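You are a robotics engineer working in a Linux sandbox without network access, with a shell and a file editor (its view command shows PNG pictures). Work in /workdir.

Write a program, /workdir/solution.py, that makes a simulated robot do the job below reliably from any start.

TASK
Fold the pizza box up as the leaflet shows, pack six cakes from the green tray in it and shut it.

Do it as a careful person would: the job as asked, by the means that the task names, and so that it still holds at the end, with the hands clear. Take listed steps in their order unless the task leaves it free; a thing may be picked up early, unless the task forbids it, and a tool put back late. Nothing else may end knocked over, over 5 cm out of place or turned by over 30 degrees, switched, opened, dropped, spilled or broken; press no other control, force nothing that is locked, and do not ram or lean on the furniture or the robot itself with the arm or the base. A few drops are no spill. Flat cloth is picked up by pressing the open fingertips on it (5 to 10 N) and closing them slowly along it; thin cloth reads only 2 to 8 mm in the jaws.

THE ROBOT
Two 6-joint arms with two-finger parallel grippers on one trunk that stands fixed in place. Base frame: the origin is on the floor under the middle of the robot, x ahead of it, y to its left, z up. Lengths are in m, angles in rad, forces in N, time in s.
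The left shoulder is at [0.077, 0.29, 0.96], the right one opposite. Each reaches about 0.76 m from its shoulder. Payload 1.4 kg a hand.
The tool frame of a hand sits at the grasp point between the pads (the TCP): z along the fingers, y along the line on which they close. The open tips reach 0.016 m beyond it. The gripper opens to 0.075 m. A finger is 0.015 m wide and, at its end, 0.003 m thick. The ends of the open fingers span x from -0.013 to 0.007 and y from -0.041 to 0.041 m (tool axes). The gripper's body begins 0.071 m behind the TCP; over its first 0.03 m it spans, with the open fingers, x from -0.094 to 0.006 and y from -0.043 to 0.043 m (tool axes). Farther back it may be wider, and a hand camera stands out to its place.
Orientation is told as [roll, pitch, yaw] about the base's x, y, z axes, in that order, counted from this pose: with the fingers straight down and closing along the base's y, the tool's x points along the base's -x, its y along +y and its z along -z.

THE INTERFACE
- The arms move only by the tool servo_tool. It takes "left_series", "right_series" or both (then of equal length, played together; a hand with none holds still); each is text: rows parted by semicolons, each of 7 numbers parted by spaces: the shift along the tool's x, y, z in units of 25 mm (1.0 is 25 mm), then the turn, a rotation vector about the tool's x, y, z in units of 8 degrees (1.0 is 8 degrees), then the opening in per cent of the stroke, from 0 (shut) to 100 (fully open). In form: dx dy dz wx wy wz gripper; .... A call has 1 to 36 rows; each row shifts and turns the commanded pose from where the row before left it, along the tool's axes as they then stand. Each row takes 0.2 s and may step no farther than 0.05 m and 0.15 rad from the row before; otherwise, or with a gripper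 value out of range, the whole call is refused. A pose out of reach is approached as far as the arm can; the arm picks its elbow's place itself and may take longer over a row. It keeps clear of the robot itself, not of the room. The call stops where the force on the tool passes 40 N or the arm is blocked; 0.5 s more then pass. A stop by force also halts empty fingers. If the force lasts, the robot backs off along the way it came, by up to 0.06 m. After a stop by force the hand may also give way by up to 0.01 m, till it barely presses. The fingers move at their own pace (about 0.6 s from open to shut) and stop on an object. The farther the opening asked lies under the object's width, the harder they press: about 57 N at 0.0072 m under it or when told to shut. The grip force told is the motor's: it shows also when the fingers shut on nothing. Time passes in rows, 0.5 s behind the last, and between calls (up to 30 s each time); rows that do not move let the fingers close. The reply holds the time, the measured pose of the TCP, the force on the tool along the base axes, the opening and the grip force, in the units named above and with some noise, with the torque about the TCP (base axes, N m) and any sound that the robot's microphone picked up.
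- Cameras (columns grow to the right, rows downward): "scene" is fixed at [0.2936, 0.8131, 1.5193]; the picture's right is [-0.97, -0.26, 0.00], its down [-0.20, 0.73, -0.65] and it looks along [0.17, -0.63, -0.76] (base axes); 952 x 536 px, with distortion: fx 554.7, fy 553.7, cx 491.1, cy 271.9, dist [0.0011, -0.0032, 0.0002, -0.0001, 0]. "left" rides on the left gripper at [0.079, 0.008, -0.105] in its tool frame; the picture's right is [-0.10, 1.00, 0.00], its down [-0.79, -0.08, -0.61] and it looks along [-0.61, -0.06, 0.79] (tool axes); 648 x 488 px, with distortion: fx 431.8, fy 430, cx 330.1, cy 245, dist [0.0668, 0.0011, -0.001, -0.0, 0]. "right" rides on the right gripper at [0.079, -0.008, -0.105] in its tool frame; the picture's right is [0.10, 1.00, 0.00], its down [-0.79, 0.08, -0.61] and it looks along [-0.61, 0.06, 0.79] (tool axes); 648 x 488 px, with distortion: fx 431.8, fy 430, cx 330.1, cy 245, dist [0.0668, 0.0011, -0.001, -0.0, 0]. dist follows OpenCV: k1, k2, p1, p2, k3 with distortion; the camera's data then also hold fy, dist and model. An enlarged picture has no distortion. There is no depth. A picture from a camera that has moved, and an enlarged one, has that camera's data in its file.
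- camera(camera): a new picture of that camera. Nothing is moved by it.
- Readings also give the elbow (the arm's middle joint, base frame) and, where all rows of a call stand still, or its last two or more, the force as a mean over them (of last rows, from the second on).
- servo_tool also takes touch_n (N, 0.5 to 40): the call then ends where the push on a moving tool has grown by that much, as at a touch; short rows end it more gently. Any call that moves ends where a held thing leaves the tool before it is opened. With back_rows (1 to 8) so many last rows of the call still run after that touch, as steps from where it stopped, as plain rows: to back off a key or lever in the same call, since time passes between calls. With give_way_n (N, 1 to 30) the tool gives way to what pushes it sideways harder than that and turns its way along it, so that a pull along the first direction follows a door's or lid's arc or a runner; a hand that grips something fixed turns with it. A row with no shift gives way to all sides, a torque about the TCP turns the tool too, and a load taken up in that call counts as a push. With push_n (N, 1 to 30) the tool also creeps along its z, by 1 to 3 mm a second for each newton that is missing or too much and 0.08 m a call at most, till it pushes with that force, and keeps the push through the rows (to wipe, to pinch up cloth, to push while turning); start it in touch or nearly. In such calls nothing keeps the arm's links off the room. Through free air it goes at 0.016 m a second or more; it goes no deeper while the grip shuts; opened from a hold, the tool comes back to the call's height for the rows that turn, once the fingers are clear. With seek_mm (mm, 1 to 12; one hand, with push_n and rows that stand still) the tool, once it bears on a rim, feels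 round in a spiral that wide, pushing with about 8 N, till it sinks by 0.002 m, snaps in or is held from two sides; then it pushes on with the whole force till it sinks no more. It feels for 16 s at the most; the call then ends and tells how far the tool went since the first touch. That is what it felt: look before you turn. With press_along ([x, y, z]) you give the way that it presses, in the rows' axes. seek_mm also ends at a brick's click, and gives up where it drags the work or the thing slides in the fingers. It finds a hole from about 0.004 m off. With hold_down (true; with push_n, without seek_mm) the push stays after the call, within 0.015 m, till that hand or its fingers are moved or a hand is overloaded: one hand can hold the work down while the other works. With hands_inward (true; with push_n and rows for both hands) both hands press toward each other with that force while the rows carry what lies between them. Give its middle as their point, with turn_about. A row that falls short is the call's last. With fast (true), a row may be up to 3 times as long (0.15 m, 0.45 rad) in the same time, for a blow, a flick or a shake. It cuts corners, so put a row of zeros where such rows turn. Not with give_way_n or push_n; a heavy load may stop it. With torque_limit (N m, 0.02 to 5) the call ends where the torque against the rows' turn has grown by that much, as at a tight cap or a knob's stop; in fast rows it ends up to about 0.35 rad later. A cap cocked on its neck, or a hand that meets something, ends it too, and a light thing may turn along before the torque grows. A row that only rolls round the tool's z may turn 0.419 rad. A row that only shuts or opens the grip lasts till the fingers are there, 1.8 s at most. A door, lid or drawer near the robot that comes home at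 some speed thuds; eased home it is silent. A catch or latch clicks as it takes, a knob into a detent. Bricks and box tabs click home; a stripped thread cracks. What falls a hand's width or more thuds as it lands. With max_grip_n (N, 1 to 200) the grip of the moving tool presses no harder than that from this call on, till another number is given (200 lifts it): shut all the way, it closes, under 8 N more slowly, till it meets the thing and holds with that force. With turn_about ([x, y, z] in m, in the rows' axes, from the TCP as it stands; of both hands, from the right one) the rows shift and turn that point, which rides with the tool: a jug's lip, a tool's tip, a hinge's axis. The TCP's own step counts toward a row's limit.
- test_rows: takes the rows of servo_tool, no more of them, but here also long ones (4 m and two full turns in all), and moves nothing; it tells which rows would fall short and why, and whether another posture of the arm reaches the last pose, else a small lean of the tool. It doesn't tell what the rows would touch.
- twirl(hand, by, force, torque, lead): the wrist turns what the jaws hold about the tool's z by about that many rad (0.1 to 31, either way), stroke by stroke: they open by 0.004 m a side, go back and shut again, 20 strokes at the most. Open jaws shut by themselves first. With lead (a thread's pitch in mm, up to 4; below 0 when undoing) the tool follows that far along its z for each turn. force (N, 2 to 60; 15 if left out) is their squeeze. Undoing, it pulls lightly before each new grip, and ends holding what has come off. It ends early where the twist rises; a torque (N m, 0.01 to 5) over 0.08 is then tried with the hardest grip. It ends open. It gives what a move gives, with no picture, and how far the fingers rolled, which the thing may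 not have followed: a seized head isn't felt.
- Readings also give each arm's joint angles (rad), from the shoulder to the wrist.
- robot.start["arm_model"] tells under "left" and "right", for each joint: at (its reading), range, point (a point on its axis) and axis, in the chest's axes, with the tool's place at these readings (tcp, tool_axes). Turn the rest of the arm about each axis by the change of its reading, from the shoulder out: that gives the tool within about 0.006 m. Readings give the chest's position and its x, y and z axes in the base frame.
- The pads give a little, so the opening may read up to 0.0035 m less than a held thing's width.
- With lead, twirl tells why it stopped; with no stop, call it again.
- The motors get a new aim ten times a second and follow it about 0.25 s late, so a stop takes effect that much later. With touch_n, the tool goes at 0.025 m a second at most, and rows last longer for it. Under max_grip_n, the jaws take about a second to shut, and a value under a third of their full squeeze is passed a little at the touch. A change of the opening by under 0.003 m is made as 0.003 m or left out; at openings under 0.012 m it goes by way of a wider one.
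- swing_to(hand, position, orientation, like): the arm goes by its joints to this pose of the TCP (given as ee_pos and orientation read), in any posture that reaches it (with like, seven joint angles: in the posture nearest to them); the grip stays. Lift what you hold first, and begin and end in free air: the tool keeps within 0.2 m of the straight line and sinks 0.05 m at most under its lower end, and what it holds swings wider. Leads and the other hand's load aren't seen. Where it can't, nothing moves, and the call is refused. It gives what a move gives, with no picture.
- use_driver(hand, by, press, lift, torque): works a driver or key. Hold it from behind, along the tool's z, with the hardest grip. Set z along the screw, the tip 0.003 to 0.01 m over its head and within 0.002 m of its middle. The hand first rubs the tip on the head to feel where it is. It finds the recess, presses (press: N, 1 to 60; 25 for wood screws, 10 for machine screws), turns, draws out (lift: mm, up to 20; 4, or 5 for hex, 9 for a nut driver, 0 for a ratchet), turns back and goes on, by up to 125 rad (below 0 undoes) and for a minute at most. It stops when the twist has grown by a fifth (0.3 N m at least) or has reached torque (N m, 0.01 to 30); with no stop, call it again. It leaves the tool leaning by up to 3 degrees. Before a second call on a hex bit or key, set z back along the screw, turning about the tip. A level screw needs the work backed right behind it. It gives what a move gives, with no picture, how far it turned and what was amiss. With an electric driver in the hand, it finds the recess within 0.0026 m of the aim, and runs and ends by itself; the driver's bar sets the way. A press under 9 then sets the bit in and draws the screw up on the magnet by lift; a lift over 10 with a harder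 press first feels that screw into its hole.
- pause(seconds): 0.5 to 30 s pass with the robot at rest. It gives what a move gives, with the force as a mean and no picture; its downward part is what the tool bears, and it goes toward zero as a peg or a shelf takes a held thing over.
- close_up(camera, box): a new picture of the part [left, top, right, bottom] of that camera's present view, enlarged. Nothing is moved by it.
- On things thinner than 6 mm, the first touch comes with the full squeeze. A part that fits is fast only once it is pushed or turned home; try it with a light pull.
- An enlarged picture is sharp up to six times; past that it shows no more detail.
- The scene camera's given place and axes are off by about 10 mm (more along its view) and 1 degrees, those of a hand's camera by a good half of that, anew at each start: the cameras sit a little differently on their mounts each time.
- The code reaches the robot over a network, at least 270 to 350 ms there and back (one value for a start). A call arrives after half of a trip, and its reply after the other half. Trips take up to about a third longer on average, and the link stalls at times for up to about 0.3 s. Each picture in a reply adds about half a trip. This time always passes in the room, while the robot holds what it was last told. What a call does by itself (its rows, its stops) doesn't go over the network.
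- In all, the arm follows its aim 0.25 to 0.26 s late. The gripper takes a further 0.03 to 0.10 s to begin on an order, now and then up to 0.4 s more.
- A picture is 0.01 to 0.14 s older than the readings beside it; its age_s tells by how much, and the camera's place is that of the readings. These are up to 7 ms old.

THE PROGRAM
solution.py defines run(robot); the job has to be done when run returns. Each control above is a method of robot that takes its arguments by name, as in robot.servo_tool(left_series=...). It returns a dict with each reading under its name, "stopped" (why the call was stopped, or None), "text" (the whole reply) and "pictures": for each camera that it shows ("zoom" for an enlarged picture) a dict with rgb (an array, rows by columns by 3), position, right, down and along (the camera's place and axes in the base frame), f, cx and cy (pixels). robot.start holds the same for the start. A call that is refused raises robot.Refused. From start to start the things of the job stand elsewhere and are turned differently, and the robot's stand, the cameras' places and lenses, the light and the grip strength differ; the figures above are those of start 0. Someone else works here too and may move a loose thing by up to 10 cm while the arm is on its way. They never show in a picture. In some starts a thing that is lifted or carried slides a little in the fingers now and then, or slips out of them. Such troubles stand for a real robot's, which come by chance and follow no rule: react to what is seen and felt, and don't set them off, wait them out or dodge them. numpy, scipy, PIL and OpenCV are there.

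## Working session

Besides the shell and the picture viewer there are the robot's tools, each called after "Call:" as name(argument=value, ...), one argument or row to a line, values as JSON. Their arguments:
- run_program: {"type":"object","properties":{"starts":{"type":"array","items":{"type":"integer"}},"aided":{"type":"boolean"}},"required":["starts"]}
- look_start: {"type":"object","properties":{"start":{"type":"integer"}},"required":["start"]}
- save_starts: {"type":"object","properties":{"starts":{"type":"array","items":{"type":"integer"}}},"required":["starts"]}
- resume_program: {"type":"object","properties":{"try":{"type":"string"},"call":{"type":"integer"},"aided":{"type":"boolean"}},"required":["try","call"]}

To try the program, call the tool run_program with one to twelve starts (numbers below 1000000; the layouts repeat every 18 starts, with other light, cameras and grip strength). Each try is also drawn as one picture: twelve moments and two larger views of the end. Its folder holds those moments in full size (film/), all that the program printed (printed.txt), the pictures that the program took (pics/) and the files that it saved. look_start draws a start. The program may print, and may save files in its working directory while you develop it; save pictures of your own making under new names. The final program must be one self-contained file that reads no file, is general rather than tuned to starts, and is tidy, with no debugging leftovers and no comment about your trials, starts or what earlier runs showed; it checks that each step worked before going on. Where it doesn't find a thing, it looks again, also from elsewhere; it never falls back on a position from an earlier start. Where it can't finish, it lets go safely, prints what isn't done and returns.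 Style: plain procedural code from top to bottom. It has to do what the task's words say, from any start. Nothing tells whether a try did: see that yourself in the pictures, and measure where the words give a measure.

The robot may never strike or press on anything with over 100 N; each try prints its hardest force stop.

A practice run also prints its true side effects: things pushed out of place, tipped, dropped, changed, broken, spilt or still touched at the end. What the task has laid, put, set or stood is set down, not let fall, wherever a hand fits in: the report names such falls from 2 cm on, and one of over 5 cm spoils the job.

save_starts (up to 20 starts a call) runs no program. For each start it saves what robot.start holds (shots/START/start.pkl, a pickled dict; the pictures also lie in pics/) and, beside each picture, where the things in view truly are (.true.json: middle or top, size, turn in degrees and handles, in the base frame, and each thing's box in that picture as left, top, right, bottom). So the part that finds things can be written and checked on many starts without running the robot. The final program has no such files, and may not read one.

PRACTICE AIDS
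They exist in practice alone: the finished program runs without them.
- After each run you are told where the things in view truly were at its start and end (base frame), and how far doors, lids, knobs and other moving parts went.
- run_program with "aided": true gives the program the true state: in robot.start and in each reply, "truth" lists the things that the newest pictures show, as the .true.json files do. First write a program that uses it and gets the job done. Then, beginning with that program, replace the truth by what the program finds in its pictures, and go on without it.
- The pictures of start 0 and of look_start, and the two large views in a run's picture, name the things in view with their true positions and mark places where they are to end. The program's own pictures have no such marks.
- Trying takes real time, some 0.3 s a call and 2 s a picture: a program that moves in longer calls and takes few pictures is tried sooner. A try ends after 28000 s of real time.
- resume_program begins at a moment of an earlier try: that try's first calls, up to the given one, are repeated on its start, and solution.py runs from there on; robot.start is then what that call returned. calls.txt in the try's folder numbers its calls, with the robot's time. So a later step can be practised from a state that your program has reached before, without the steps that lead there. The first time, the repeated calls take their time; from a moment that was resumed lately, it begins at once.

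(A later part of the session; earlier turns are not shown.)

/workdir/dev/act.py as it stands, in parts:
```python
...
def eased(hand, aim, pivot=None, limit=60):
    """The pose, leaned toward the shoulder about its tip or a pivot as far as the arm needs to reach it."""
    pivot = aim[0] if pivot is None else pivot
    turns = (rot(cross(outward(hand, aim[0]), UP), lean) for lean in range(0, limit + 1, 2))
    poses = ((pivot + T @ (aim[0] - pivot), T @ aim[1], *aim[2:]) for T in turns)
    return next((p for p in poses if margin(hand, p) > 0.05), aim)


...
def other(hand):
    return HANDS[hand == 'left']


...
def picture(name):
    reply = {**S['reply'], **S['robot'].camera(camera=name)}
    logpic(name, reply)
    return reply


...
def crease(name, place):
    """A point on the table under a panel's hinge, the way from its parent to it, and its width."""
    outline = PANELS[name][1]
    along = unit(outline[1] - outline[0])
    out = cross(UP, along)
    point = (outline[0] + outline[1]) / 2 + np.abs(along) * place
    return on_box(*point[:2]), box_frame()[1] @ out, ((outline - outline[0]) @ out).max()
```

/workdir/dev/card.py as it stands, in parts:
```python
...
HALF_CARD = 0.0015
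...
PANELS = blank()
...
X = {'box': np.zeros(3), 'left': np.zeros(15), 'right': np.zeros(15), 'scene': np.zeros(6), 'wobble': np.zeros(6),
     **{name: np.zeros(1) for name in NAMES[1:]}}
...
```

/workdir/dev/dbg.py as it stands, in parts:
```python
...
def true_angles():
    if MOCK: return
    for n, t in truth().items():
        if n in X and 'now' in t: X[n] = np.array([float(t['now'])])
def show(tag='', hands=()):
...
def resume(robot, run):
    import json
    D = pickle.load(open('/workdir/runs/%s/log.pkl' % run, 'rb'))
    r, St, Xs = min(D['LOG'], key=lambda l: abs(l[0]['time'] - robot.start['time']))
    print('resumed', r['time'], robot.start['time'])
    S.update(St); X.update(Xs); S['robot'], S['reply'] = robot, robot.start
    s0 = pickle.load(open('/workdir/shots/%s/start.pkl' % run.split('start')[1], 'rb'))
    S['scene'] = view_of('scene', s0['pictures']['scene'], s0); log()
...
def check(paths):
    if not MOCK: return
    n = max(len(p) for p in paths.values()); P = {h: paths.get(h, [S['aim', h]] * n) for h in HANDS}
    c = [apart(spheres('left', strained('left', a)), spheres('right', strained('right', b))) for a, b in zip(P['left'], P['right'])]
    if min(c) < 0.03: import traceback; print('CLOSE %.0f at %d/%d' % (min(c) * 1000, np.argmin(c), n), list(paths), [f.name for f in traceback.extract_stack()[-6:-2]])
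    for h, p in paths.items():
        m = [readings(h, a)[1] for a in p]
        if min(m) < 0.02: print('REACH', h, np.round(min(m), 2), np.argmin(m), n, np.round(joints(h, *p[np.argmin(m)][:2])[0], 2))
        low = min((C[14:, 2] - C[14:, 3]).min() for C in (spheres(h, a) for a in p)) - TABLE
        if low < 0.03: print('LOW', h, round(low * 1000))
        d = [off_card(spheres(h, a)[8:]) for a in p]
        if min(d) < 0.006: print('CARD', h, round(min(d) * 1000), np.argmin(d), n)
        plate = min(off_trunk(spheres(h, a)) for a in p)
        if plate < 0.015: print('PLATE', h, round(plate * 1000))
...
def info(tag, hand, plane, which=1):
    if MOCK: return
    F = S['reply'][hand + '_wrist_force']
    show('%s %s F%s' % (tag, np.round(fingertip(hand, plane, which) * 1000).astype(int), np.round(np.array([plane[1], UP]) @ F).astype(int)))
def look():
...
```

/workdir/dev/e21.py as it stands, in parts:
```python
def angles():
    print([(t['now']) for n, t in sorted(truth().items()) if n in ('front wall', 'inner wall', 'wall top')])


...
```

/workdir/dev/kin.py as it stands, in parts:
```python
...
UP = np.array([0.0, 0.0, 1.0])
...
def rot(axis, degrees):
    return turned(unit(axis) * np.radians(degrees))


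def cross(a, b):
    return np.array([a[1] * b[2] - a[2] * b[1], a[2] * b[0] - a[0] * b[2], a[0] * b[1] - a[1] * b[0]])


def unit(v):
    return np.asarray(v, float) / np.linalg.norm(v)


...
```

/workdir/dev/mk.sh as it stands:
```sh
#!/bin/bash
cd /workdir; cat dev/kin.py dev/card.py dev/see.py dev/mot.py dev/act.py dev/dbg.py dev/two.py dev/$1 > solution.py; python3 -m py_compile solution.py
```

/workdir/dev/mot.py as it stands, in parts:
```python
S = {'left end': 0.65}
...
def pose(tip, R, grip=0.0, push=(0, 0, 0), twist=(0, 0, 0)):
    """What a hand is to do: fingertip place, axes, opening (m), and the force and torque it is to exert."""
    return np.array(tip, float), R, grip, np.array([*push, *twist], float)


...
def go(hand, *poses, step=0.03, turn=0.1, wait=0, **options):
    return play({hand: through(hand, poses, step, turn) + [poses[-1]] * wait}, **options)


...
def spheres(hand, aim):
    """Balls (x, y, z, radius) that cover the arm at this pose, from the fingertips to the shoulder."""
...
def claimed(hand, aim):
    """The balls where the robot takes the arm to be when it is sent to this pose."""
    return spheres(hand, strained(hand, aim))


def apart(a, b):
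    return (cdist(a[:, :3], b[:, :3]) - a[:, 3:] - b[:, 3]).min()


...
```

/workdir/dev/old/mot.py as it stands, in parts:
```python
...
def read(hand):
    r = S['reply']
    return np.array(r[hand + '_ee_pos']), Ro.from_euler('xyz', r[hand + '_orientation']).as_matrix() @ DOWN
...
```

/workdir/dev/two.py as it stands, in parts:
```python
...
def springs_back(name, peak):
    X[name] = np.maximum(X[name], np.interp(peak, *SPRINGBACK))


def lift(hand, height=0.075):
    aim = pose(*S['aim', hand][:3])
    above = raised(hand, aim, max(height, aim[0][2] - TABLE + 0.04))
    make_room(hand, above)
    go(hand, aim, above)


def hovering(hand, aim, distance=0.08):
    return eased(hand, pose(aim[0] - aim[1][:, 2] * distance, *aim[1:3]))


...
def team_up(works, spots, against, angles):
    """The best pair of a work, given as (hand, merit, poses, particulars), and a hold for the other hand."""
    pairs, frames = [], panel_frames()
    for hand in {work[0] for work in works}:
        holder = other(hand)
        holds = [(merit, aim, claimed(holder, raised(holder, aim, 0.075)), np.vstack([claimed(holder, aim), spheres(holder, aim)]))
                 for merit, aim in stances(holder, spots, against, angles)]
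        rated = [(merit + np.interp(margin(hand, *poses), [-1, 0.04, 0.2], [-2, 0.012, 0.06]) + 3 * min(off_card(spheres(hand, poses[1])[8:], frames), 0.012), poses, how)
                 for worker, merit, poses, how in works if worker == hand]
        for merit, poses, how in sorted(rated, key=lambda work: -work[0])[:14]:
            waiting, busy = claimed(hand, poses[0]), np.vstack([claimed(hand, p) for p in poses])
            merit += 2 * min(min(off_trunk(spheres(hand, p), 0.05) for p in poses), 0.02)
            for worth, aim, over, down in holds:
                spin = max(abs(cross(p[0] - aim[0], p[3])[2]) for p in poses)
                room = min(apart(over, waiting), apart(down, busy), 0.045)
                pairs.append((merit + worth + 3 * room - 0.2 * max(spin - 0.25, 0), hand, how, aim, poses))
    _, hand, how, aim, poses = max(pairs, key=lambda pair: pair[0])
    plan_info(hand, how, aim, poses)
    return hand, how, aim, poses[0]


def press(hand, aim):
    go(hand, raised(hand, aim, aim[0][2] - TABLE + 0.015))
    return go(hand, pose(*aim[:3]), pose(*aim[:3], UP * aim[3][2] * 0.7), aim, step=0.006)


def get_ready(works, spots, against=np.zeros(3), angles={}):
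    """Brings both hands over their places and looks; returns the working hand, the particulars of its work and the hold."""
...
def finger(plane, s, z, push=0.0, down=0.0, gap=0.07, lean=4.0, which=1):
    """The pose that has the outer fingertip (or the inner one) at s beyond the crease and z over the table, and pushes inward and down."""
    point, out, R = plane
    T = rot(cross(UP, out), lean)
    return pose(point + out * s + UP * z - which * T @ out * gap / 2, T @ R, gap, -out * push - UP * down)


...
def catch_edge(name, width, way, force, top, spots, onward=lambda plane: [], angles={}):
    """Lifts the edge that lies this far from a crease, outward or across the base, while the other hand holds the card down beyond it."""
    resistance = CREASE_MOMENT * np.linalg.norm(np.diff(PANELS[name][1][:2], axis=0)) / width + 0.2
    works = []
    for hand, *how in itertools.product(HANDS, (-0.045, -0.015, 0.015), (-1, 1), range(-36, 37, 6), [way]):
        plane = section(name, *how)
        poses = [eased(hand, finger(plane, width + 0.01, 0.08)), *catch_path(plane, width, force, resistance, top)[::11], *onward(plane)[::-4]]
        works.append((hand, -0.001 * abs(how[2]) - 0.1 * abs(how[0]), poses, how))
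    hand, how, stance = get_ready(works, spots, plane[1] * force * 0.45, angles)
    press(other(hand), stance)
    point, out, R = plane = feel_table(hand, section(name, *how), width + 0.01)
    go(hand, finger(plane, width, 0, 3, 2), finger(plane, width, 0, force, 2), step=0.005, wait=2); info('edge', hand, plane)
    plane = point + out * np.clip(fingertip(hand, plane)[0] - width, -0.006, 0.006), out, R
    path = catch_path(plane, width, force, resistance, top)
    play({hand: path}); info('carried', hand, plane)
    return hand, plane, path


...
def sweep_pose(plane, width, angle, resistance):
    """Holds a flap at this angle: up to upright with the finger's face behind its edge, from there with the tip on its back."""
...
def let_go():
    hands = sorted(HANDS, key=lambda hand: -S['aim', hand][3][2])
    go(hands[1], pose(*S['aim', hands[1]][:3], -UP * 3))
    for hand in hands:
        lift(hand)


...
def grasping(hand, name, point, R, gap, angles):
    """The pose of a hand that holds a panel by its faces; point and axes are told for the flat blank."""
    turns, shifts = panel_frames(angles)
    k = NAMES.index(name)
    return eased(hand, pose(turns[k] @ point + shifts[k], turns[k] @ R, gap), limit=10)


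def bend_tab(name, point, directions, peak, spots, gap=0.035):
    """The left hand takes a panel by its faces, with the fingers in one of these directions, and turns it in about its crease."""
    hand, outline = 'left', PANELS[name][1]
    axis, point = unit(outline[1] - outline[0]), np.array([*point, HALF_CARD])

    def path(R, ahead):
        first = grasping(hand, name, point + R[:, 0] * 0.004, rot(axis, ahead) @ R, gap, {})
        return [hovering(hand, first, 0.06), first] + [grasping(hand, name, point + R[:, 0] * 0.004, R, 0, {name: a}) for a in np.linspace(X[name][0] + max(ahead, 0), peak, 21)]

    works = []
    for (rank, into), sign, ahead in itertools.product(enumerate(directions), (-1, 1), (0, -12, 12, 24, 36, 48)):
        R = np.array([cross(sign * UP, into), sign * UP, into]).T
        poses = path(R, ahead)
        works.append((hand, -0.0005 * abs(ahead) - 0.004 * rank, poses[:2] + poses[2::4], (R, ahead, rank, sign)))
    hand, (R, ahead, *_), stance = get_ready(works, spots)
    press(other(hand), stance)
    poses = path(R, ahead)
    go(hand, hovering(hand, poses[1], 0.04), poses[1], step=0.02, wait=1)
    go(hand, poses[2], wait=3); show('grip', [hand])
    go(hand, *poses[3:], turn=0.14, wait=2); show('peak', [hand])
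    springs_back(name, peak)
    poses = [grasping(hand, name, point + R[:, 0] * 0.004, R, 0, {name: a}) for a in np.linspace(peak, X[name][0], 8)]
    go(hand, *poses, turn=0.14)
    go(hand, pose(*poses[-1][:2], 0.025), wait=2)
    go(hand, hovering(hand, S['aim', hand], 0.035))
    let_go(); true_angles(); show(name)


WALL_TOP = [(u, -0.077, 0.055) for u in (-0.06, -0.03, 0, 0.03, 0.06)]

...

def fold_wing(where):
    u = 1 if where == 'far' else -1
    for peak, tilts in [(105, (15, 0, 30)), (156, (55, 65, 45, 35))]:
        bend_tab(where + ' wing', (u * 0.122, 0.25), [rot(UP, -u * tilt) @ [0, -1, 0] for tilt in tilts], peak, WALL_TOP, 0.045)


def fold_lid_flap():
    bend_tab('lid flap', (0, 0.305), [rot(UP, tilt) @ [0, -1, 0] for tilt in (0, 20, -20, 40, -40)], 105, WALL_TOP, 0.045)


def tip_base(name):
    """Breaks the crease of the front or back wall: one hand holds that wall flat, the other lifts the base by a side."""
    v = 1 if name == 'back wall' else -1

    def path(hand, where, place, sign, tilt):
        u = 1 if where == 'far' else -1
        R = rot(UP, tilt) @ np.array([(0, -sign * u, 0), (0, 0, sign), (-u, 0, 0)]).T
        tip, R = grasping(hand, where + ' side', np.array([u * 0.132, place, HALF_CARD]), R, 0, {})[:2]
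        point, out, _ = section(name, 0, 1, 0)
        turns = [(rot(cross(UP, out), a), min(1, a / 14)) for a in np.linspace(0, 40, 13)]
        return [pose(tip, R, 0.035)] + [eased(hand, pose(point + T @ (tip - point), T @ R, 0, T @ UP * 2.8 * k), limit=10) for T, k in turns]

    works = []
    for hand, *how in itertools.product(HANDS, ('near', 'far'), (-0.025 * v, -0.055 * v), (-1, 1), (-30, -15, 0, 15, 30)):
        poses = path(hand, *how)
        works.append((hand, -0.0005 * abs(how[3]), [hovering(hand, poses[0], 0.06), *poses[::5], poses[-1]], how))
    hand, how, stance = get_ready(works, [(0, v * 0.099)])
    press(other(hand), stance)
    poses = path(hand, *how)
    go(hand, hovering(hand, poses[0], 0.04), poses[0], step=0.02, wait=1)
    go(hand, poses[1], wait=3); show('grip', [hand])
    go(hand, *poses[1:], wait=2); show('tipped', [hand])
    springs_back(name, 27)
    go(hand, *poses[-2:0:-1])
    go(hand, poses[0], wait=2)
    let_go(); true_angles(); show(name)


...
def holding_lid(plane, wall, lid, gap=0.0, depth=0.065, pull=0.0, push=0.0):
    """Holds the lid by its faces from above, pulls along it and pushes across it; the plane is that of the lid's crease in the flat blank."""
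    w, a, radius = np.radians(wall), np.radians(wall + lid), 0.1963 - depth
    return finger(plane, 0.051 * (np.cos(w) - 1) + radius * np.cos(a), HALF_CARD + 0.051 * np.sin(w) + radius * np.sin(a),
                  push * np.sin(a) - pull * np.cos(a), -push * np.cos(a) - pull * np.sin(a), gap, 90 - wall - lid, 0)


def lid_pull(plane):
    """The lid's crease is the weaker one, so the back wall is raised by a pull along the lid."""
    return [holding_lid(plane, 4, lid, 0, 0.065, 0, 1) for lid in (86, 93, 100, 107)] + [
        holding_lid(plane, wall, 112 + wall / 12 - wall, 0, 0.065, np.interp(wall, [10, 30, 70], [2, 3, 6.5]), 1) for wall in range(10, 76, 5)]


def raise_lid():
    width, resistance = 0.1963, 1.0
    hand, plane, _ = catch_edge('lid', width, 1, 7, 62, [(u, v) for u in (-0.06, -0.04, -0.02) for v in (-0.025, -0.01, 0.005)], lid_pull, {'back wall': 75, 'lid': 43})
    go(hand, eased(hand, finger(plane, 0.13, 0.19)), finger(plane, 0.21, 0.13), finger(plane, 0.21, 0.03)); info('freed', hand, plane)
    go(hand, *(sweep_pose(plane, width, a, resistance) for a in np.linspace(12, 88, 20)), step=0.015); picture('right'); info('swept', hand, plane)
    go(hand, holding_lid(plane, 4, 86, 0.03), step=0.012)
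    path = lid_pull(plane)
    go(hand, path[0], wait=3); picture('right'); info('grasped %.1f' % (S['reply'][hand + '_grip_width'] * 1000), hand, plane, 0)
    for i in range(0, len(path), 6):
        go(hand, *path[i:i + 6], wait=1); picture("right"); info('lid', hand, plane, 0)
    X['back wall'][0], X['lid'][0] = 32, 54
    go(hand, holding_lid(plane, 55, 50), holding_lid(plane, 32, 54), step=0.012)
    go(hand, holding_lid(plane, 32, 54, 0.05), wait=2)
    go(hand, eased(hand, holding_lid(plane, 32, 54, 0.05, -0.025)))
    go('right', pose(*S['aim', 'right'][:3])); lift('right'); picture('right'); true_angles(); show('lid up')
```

View /tmp/v.png

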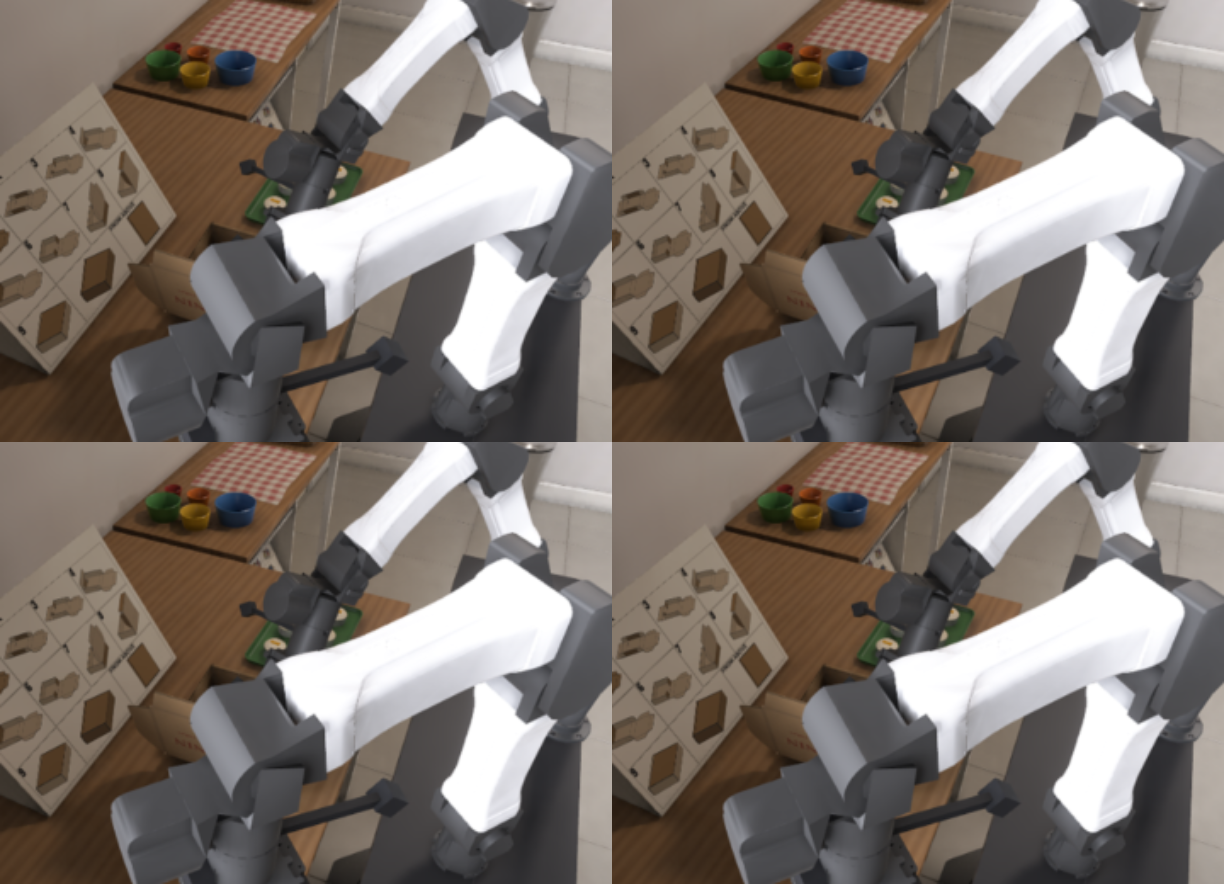

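```bash
cd /workdir && python3 - <<'EOF'
s=open('dev/two.py').read()
s=s.replace("np.vstack([claimed(hand, p) for p in poses])","np.vstack([balls(hand, p) for p in poses for balls in (claimed, spheres)[:1 + p[3].any()]])")
i=s.index("def lid_pull(")
s=s[:i]+'''def lid_pull(plane):
    """The lid's crease is the weaker one, so the back wall is raised by a pull along the lid."""
    return [holding_lid(plane, wall, 101 - wall, 0, 0.065, np.interp(wall, [10, 30, 70], [2, 4, 4.5]), np.interp(wall, [10, 70], [0.5, 2])) for wall in range(10, 71, 4)]


def raise_lid():
    width, resistance = 0.1963, 1.0
    hand, plane, _ = catch_edge('lid', width, 1, 7, 62, [(u, v) for u in (-0.06, -0.04, -0.02) for v in (-0.025, -0.01, 0.005)], lid_pull, {'back wall': 65, 'lid': 45})
    go(hand, eased(hand, finger(plane, 0.13, 0.19)), finger(plane, 0.21, 0.13), finger(plane, 0.21, 0.03)); info('freed', hand, plane)
    go(hand, *(sweep_pose(plane, width, a, resistance) for a in np.linspace(12, 112, 24)), step=0.015, wait=1); picture('right'); info('swept', hand, plane)
    go(hand, holding_lid(plane, 8, 90, 0.03), step=0.012)
    path = lid_pull(plane)
    go(hand, holding_lid(plane, 8, 90), wait=4); picture('right'); info('grasped %.1f' % (S['reply'][hand + '_grip_width'] * 1000), hand, plane, 0)
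    for i in range(0, len(path), 8):
        go(hand, *path[i:i + 8], wait=1); picture("right"); info('lid', hand, plane, 0)
    X['back wall'][0], X['lid'][0] = 26, 52
    go(hand, holding_lid(plane, 50, 42), holding_lid(plane, 26, 54), step=0.012)
    go(hand, holding_lid(plane, 26, 54, 0.05), wait=2)
    go(hand, eased(hand, holding_lid(plane, 26, 54, 0.05, -0.025)))
    go('right', pose(*S['aim', 'right'][:3])); lift('right'); picture('right'); true_angles(); show('lid up')
'''
s=s.replace("*onward(plane)[::-4]]","*onward(plane)[::-5]]")
s=s.replace("(-0.045, -0.015, 0.015), (-1, 1), range(-36, 37, 6), [way])","(-0.045, -0.015, 0.015), (-1, 1), range(-36, 37, 6), [way])")
open('dev/two.py','w').write(s)
s=open('dev/dbg.py').read()
s=s.replace("    for h, p in paths.items():\n        m = [readings","    c = [apart(spheres('left', a), spheres('right', b)) for a, b in zip(P['left'], P['right'])]\n    if min(c) < 0.03: print('NEAR %.0f at %d/%d' % (min(c) * 1000, np.argmin(c), n))\n    for h, p in paths.items():\n        m = [readings")
open('dev/dbg.py','w').write(s)
EOF
cat > dev/e27.py <<'EOF'


def run(robot):
    resume(robot, '059_start3'); true_angles(); S['plans'] = True; S['left end'] = 0.186 + 0.49
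    look()
    raise_lid()
    fold_wing('near'); fold_wing('far'); fold_lid_flap(); look()
EOF
sh dev/mk.sh e27.py && python3 dev/mock.py 3 251 | grep -v '^[-\[]' | uniq | head -50
```

```text
resumed 611.3 611.3
plan left [-0.045, -1.0, 0.0, 1.0] m0.25 | hold [-60   5] lean21 m0.29 apart75 card14 F-17
CARD left 0 7 8
plan left [0.0, 0.0, -1.0] m0.24 | hold [-60 -77] lean0 m0.40 apart88 card21 F-18
CARD left 2 0 4
CARD left -2 4 22
CARD left 3 7 8
CARD left -1 0 3
plan left [0.0, 3.0, 1.0] m0.05 | hold [-60 -77] lean15 m0.27 apart55 card18 F-18
CARD left -6 19 22
CARD left -6 0 15
plan left [0.0, 1.0, -1.0] m0.05 | hold [-60 -77] lean0 m0.40 apart137 card21 F-18
plan left [48.0, 0.0, 1.0] m0.08 | hold [-60 -77] lean15 m0.42 apart63 card18 F-17
CARD left -1 19 22
CARD left -1 0 15
REACH left 0.0 6 11 [-0.42  0.29  1.86  0.61  0.87 -2.11]
plan left [48.0, 0.0, 1.0] m-0.73 | hold [-60 -77] lean42 m0.30 apart70 card16 F-11
REACH left -0.59 53 55 [-0.46  0.38  1.37  1.7   0.56  2.59]
REACH left -0.7 3 5 [-0.36  0.33  1.72  1.35  0.58  2.7 ]
REACH left -0.65 0 4 [-0.41  0.36  1.69  1.37  0.57  2.65]
REACH left -0.73 19 22 [-0.61  1.17  1.37  2.27  0.96  1.5 ]
REACH left -0.73 0 8 [-0.61  1.17  1.37  2.27  0.96  1.5 ]
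REACH left -0.57 1 3 [-0.44  0.41  1.67  1.42  0.64  2.58]
REACH left -0.54 0 2 [-0.47  0.43  1.6   1.5   0.63  2.54]
REACH left -0.51 1 3 [-0.5   0.43  1.45  1.65  0.61  2.51]
mock: time 862 calls 89 pics 5
```

```bash
cd /workdir && python3 - <<'EOF'
s=open('dev/two.py').read()
i=s.index("def bend_tab("); j=s.index("WALL_TOP =")
s=s[:i]+'''def bend_tab(name, point, directions, peak, spots, gap=0.035, leanings=({},)):
    """The left hand takes a panel by its faces, with the fingers in one of these directions, and turns it in about its crease.
    Meanwhile it may lean the panels that bear it to other angles."""
    hand, outline = 'left', PANELS[name][1]
    axis, point = unit(outline[1] - outline[0]), np.array([*point, HALF_CARD])

    def turning(R, first, leaning, n):
        return [grasping(hand, name, point + R[:, 0] * 0.004, R, 0, {name: first + (peak - first) * k, **{
            other: X[other][0] + (angle - X[other][0]) * min(1, 1.5 * k) for other, angle in leaning.items()}}) for k in np.linspace(0, 1, n)]

    def path(R, ahead, leaning, n):
        first = grasping(hand, name, point + R[:, 0] * 0.004, rot(axis, ahead) @ R, gap, {})
        return [hovering(hand, first, 0.06), first, *turning(R, X[name][0] + max(ahead, 0), leaning, n)]

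    works = []
    for (rank, into), sign, ahead, (give, leaning) in itertools.product(enumerate(directions), (-1, 1), (0, -12, 12, 24, 36), enumerate(leanings)):
        R = np.array([cross(sign * UP, into), sign * UP, into]).T
        works.append((hand, -0.0005 * abs(ahead) - 0.004 * (rank + give), path(R, ahead, leaning, 6), (R, ahead, leaning, rank, give, sign)))
    hand, (R, ahead, leaning, *_), stance = get_ready(works, spots)
    press(other(hand), stance)
    poses = path(R, ahead, leaning, 21)
    go(hand, hovering(hand, poses[1], 0.04), poses[1], step=0.02, wait=1)
    go(hand, poses[2], wait=4); picture('right'); show('grip', [hand])
    go(hand, *poses[3:], turn=0.14, wait=2); picture('right'); show('peak', [hand])
    springs_back(name, peak)
    poses = turning(R, X[name][0], leaning, 10)[::-1]
    go(hand, *poses, turn=0.14)
    go(hand, pose(*poses[-1][:2], 0.025), wait=2)
    go(hand, hovering(hand, S['aim', hand], 0.035))
    let_go(); picture('right'); true_angles(); show(name)


'''+s[j:]
i=s.index("def fold_wing("); j=s.index("def tip_base(")
s=s[:i]+'''def fold_wing(where):
    u = 1 if where == 'far' else -1
    bend_tab(where + ' wing', (u * 0.124, 0.25), [rot(UP, -u * tilt) @ [0, -1, 0] for tilt in (27, 20, 34, 13)], 158, WALL_TOP, 0.055,
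             [{}, {'back wall': 21, 'lid': 41}, {'back wall': 16, 'lid': 30}])


def fold_lid_flap():
    bend_tab('lid flap', (0, 0.305), [rot(UP, tilt) @ [0, -1, 0] for tilt in (0, 20, -20, 40, -40)], 125, WALL_TOP, 0.055,
             [{'back wall': 18, 'lid': 34}, {'back wall': 14, 'lid': 26}, {'back wall': 10, 'lid': 20}])


'''+s[j:]
open('dev/two.py','w').write(s)
EOF
sh dev/mk.sh e27.py && time python3 dev/mock.py 3 251 | grep -v '^[-\[]' | uniq | head -50
```

```text
resumed 611.3 611.3
plan left [-0.045, -1.0, 0.0, 1.0] m0.25 | hold [-60   5] lean21 m0.29 apart75 card14 F-17
CARD left 0 7 8Traceback (most recent call last):
  File "/workdir/dev/mock.py", line 45, in <module>
    G['run'](r); print('mock: time %.0f calls %d pics %d'%(r.t,r.n,r.pics))
    ~~~~~~~~^^^
  File "solution.py", line 1149, in run
    fold_wing('near'); fold_wing('far'); fold_lid_flap(); look()
    ~~~~~~~~~^^^^^^^^
  File "solution.py", line 1011, in fold_wing
    bend_tab(where + ' wing', (u * 0.124, 0.25), [rot(UP, -u * tilt) @ [0, -1, 0] for tilt in (27, 20, 34, 13)], 158, WALL_TOP, 0.055,
    ~~~~~~~~^^^^^^^^^^^^^^^^^^^^^^^^^^^^^^^^^^^^^^^^^^^^^^^^^^^^^^^^^^^^^^^^^^^^^^^^^^^^^^^^^^^^^^^^^^^^^^^^^^^^^^^^^^^^^^^^^^^^^^^^^^
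             [{}, {'back wall': 21, 'lid': 41}, {'back wall': 16, 'lid': 30}])
             ^^^^^^^^^^^^^^^^^^^^^^^^^^^^^^^^^^^^^^^^^^^^^^^^^^^^^^^^^^^^^^^^^
  File "solution.py", line 986, in bend_tab
    hand, (R, ahead, leaning, *_), stance = get_ready(works, spots)
                                            ~~~~~~~~~^^^^^^^^^^^^^^
  File "solution.py", line 807, in get_ready
    hand, how, stance, first = team_up(works, spots, against, angles)
                               ~~~~~~~^^^^^^^^^^^^^^^^^^^^^^^^^^^^^^^
  File "solution.py", line 796, in team_up
    plan_info(hand, how, aim, poses)
    ~~~~~~~~~^^^^^^^^^^^^^^^^^^^^^^^
  File "solution.py", line 715, in plan_info
    hw = [x if isinstance(x, str) else round(float(x), 3) for x in how if np.ndim(x) == 0]
                                             ~~~~~^^^
TypeError: float() argument must be a string or a real number, not 'dict'

real	0m6.600s
user	0m6.639s
sys	0m0.075s
```

```bash
cd /workdir && wc -l dev/*.py && cat dev/kin.py dev/card.py
```

```text
  129 dev/act.py
   81 dev/card.py
  106 dev/dbg.py
    5 dev/e16.py
    6 dev/e17.py
   14 dev/e18.py
    7 dev/e19.py
    6 dev/e20.py
   27 dev/e21.py
    5 dev/e22.py
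   11 dev/e23.py
    8 dev/e24.py
    6 dev/e25.py
    6 dev/e26.py
    7 dev/e27.py
   17 dev/geo.py
   65 dev/kin.py
   13 dev/lay.py
    6 dev/lg.py
   45 dev/mock.py
  135 dev/mot.py
   25 dev/old_wall.py
   22 dev/ov.py
   12 dev/plan.py
  213 dev/see.py
   14 dev/sheet.py
  413 dev/two.py
   19 dev/util.py
 1423 total
import itertools
import re
import numpy as np
import cv2
from scipy.optimize import least_squares
from scipy.spatial.distance import cdist
from scipy.spatial.transform import Rotation

HANDS = ('left', 'right')
SHOULDER = {'left': np.array([0.06, 0.3, 0.96]), 'right': np.array([0.06, -0.3, 0.96])}
UP = np.array([0.0, 0.0, 1.0])
DOWN = np.diag([-1.0, 1.0, -1.0])
TIP = np.array([0.0, 0.0, 0.016])
WRIST = np.array([-0.0441, 0.0, -0.1825])
STIFFNESS = np.array([80.0, 80.0, 80.0, 10.0, 10.0, 10.0])


def turned(vector):
    return cv2.Rodrigues(np.asarray(vector, float))[0]


def rot(axis, degrees):
    return turned(unit(axis) * np.radians(degrees))


def cross(a, b):
    return np.array([a[1] * b[2] - a[2] * b[1], a[2] * b[0] - a[0] * b[2], a[0] * b[1] - a[1] * b[0]])


def unit(v):
    return np.asarray(v, float) / np.linalg.norm(v)


def joints(hand, tip, R):
    """Joint angles for a fingertip pose, and the least margin to a limit (negative: out of reach)."""
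    w = tip + R @ WRIST - SHOULDER[hand]
    turn = np.arctan2(w[1], w[0])
    out = np.array([np.cos(turn), np.sin(turn), 0.0])
    pitch = np.arctan2(R[:, 2] @ out, R[2, 2]) % (2 * np.pi)
    swing = np.arcsin(np.clip(R[:, 2] @ cross(UP, out), -1, 1))
    axis = np.sin(pitch) * UP - np.cos(pitch) * out
    roll = np.arctan2(axis @ R[:, 1], -axis @ R[:, 0])
    r, h = w @ out - 0.02 - 0.074 * np.sin(pitch), w[2] - 0.074 * np.cos(pitch)
    span = np.hypot(r, h)
    bend = np.arccos(np.clip((span ** 2 - 0.264 ** 2 - 0.2522 ** 2) / (2 * 0.264 * 0.2522), -1, 1))
    lift = np.arctan2(r, h) - np.arctan2(0.2522 * np.sin(bend), 0.264 + 0.2522 * np.cos(bend))
    elbow = bend + 0.2405
    wrist = pitch - lift - elbow
    margin = min(2.059 - lift, 3.054 - elbow, 1.535 - abs(wrist), 1.535 - abs(swing), 2.059 - abs(roll), (0.5162 - span) * 8)
    return np.array([turn, lift, elbow, wrist, swing, roll]), margin


def chain(hand, q):
    """Fingertip pose, joint places and joint axes for the given joint angles."""
    out = np.array([np.cos(q[0]), np.sin(q[0]), 0.0])
    side = cross(UP, out)
    points = [SHOULDER[hand], SHOULDER[hand] + 0.02 * out]
    for length, angle in [(0.264, q[1]), (0.2522, q[1] + q[2] - 0.2405), (0.074, q[1] + q[2] + q[3])]:
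        along = np.sin(angle) * out + np.cos(angle) * UP
        points.append(points[-1] + length * along)
    axis = cross(along, side)
    z = np.cos(q[4]) * along + np.sin(q[4]) * side
    x = -np.cos(q[5]) * axis + np.sin(q[5]) * cross(axis, z)
    R = np.array([x, cross(z, x), z]).T
    return points[-1] - R @ WRIST, R, np.array(points + points[-1:]), np.array([UP, side, side, side, axis, z])


TABLE = 0.74
HALF_CARD = 0.0015


def blank():
    """Panels of the flat blank as name: (parent, outline in m). An outline starts with its hinge and runs anticlockwise.
    The box frame has u across the blank, v from the front wall to the lid and z up."""
    panels = {
        'base': (None, [(-101.5, -81.5), (101.5, -81.5), (101.5, 81.5), (-101.5, 81.5)]),
        'front wall': ('base', [(101.5, -81.5), (-101.5, -81.5), (-101.5, -132.5), (101.5, -132.5)]),
        'wall top': ('front wall', [(97.3, -132.5), (-97.3, -132.5), (-97.1, -139.5), (97.1, -139.5)]),
        'inner wall': ('wall top', [(97.1, -139.5), (-97.1, -139.5), (-95.1, -188), (-73, -188), (-71.4, -191), (-39.8, -191), (-38, -188),
                                    (38, -188), (39.8, -191), (71.4, -191), (73, -188), (95.1, -188)]),
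        'back wall': ('base', [(-101.5, 81.5), (101.5, 81.5), (101.5, 132.5), (-101.5, 132.5)]),
        'lid': ('back wall', [(-97.5, 132.5), (97.5, 132.5), (97.5, 285.8), (-97.5, 285.8)]),
        'lid flap': ('lid', [(-92, 285.8), (92, 285.8), (80.7, 328.8), (-80.7, 328.8)])}
    for name, parent, outline in [
            ('side', 'base', [(101.5, 78.3), (101.5, -78.3), (152.4, -78.3), (152.4, 78.3)]),
            ('front ear', 'side', [(150.6, -78.3), (104.8, -78.3), (104.8, -136.5), (140, -136.5), (150.6, -117)]),
            ('back ear', 'side', [(104.8, 78.3), (150.6, 78.3), (150.6, 117), (140, 136.5), (104.8, 136.5)]),
            ('wing', 'lid', [(97.5, 279), (97.5, 137.8), (104.7, 139), (113, 144), (124, 156), (140.6, 186), (140.6, 262)])]:
        mirrored = [(-u, v) for u, v in outline[1::-1] + outline[:1:-1]]
        for where, points in (('far ', outline), ('near ', mirrored)):
            panels[where + name] = (where + parent if parent == 'side' else parent, points)
    return {name: (parent, np.array([(u / 1000, v / 1000, HALF_CARD) for u, v in points])) for name, (parent, points) in panels.items()}


PANELS = blank()


def inside(outline, points):
    hull = outline if len(outline) < 12 else outline[[0, 1, 2, -1]]
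    edges = np.roll(hull, -1, 0) - hull
    d = points[:, None] - hull
    return (edges[:, 0] * d[..., 1] - edges[:, 1] * d[..., 0] > 0).all(1)


def rims():
    """Points along the cut edges, the direction into the card at each, and its panel."""
    slots = [np.array([(u, -0.0735, HALF_CARD), (u + 0.0365, -0.0735, HALF_CARD), (u + 0.0365, -0.0785, HALF_CARD), (u, -0.0785, HALF_CARD)])
             for u in (-0.074, 0.0375)]
    points = []
    for name, outline in [(name, outline) for name, (_, outline) in PANELS.items()] + [('base', slot) for slot in slots]:
        others = [o for other, (_, o) in PANELS.items() if other != name]
        for a, b in zip(outline, np.roll(outline, -1, 0)):
            n, inward = int(np.linalg.norm(b - a) / 0.005), np.cross(UP, unit(b - a))
            points += [(p, inward, NAMES.index(name)) for p in (a + (b - a) * (k + 0.5) / n for k in range(n))
                       if not any(inside(o, (p - 0.001 * inward)[None])[0] for o in others)]
    return [np.array(column) for column in zip(*points)]


NAMES = list(PANELS)
BOUNDS = [np.array([end(outline, 0) for _, outline in PANELS.values()]) for end in (np.min, np.max)]
RIM, RIM_INWARD, RIM_PANEL = rims()

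# What is estimated from pictures: the box's place (x, y, turn), its hinge angles (degrees), each arm's errors
# (joint offsets, shift of its base, its camera's seat), the scene camera's seat and the wobble of one view.
X = {'box': np.zeros(3), 'left': np.zeros(15), 'right': np.zeros(15), 'scene': np.zeros(6), 'wobble': np.zeros(6),
     **{name: np.zeros(1) for name in NAMES[1:]}}


def box_frame():
    return np.array([*X['box'][:2], TABLE]), turned(UP * X['box'][2])


def panel_frames(angles={}):
    """Turn and shift that take each panel from the flat blank to where it is, or would be with these hinge angles."""
    frames = {'base': box_frame()[::-1]}
    for name in NAMES[1:]:
        parent, outline = PANELS[name]
        A, a = frames[parent]
        R = rot(outline[1] - outline[0], angles.get(name, X[name][0]))
        frames[name] = A @ R, a + A @ (outline[0] - R @ outline[0])
    return [np.array(column) for column in zip(*frames.values())]


def placed(points, panels):
    turns, shifts = panel_frames()
    return np.einsum('nij,nj->ni', turns[panels], points) + shifts[panels]
```

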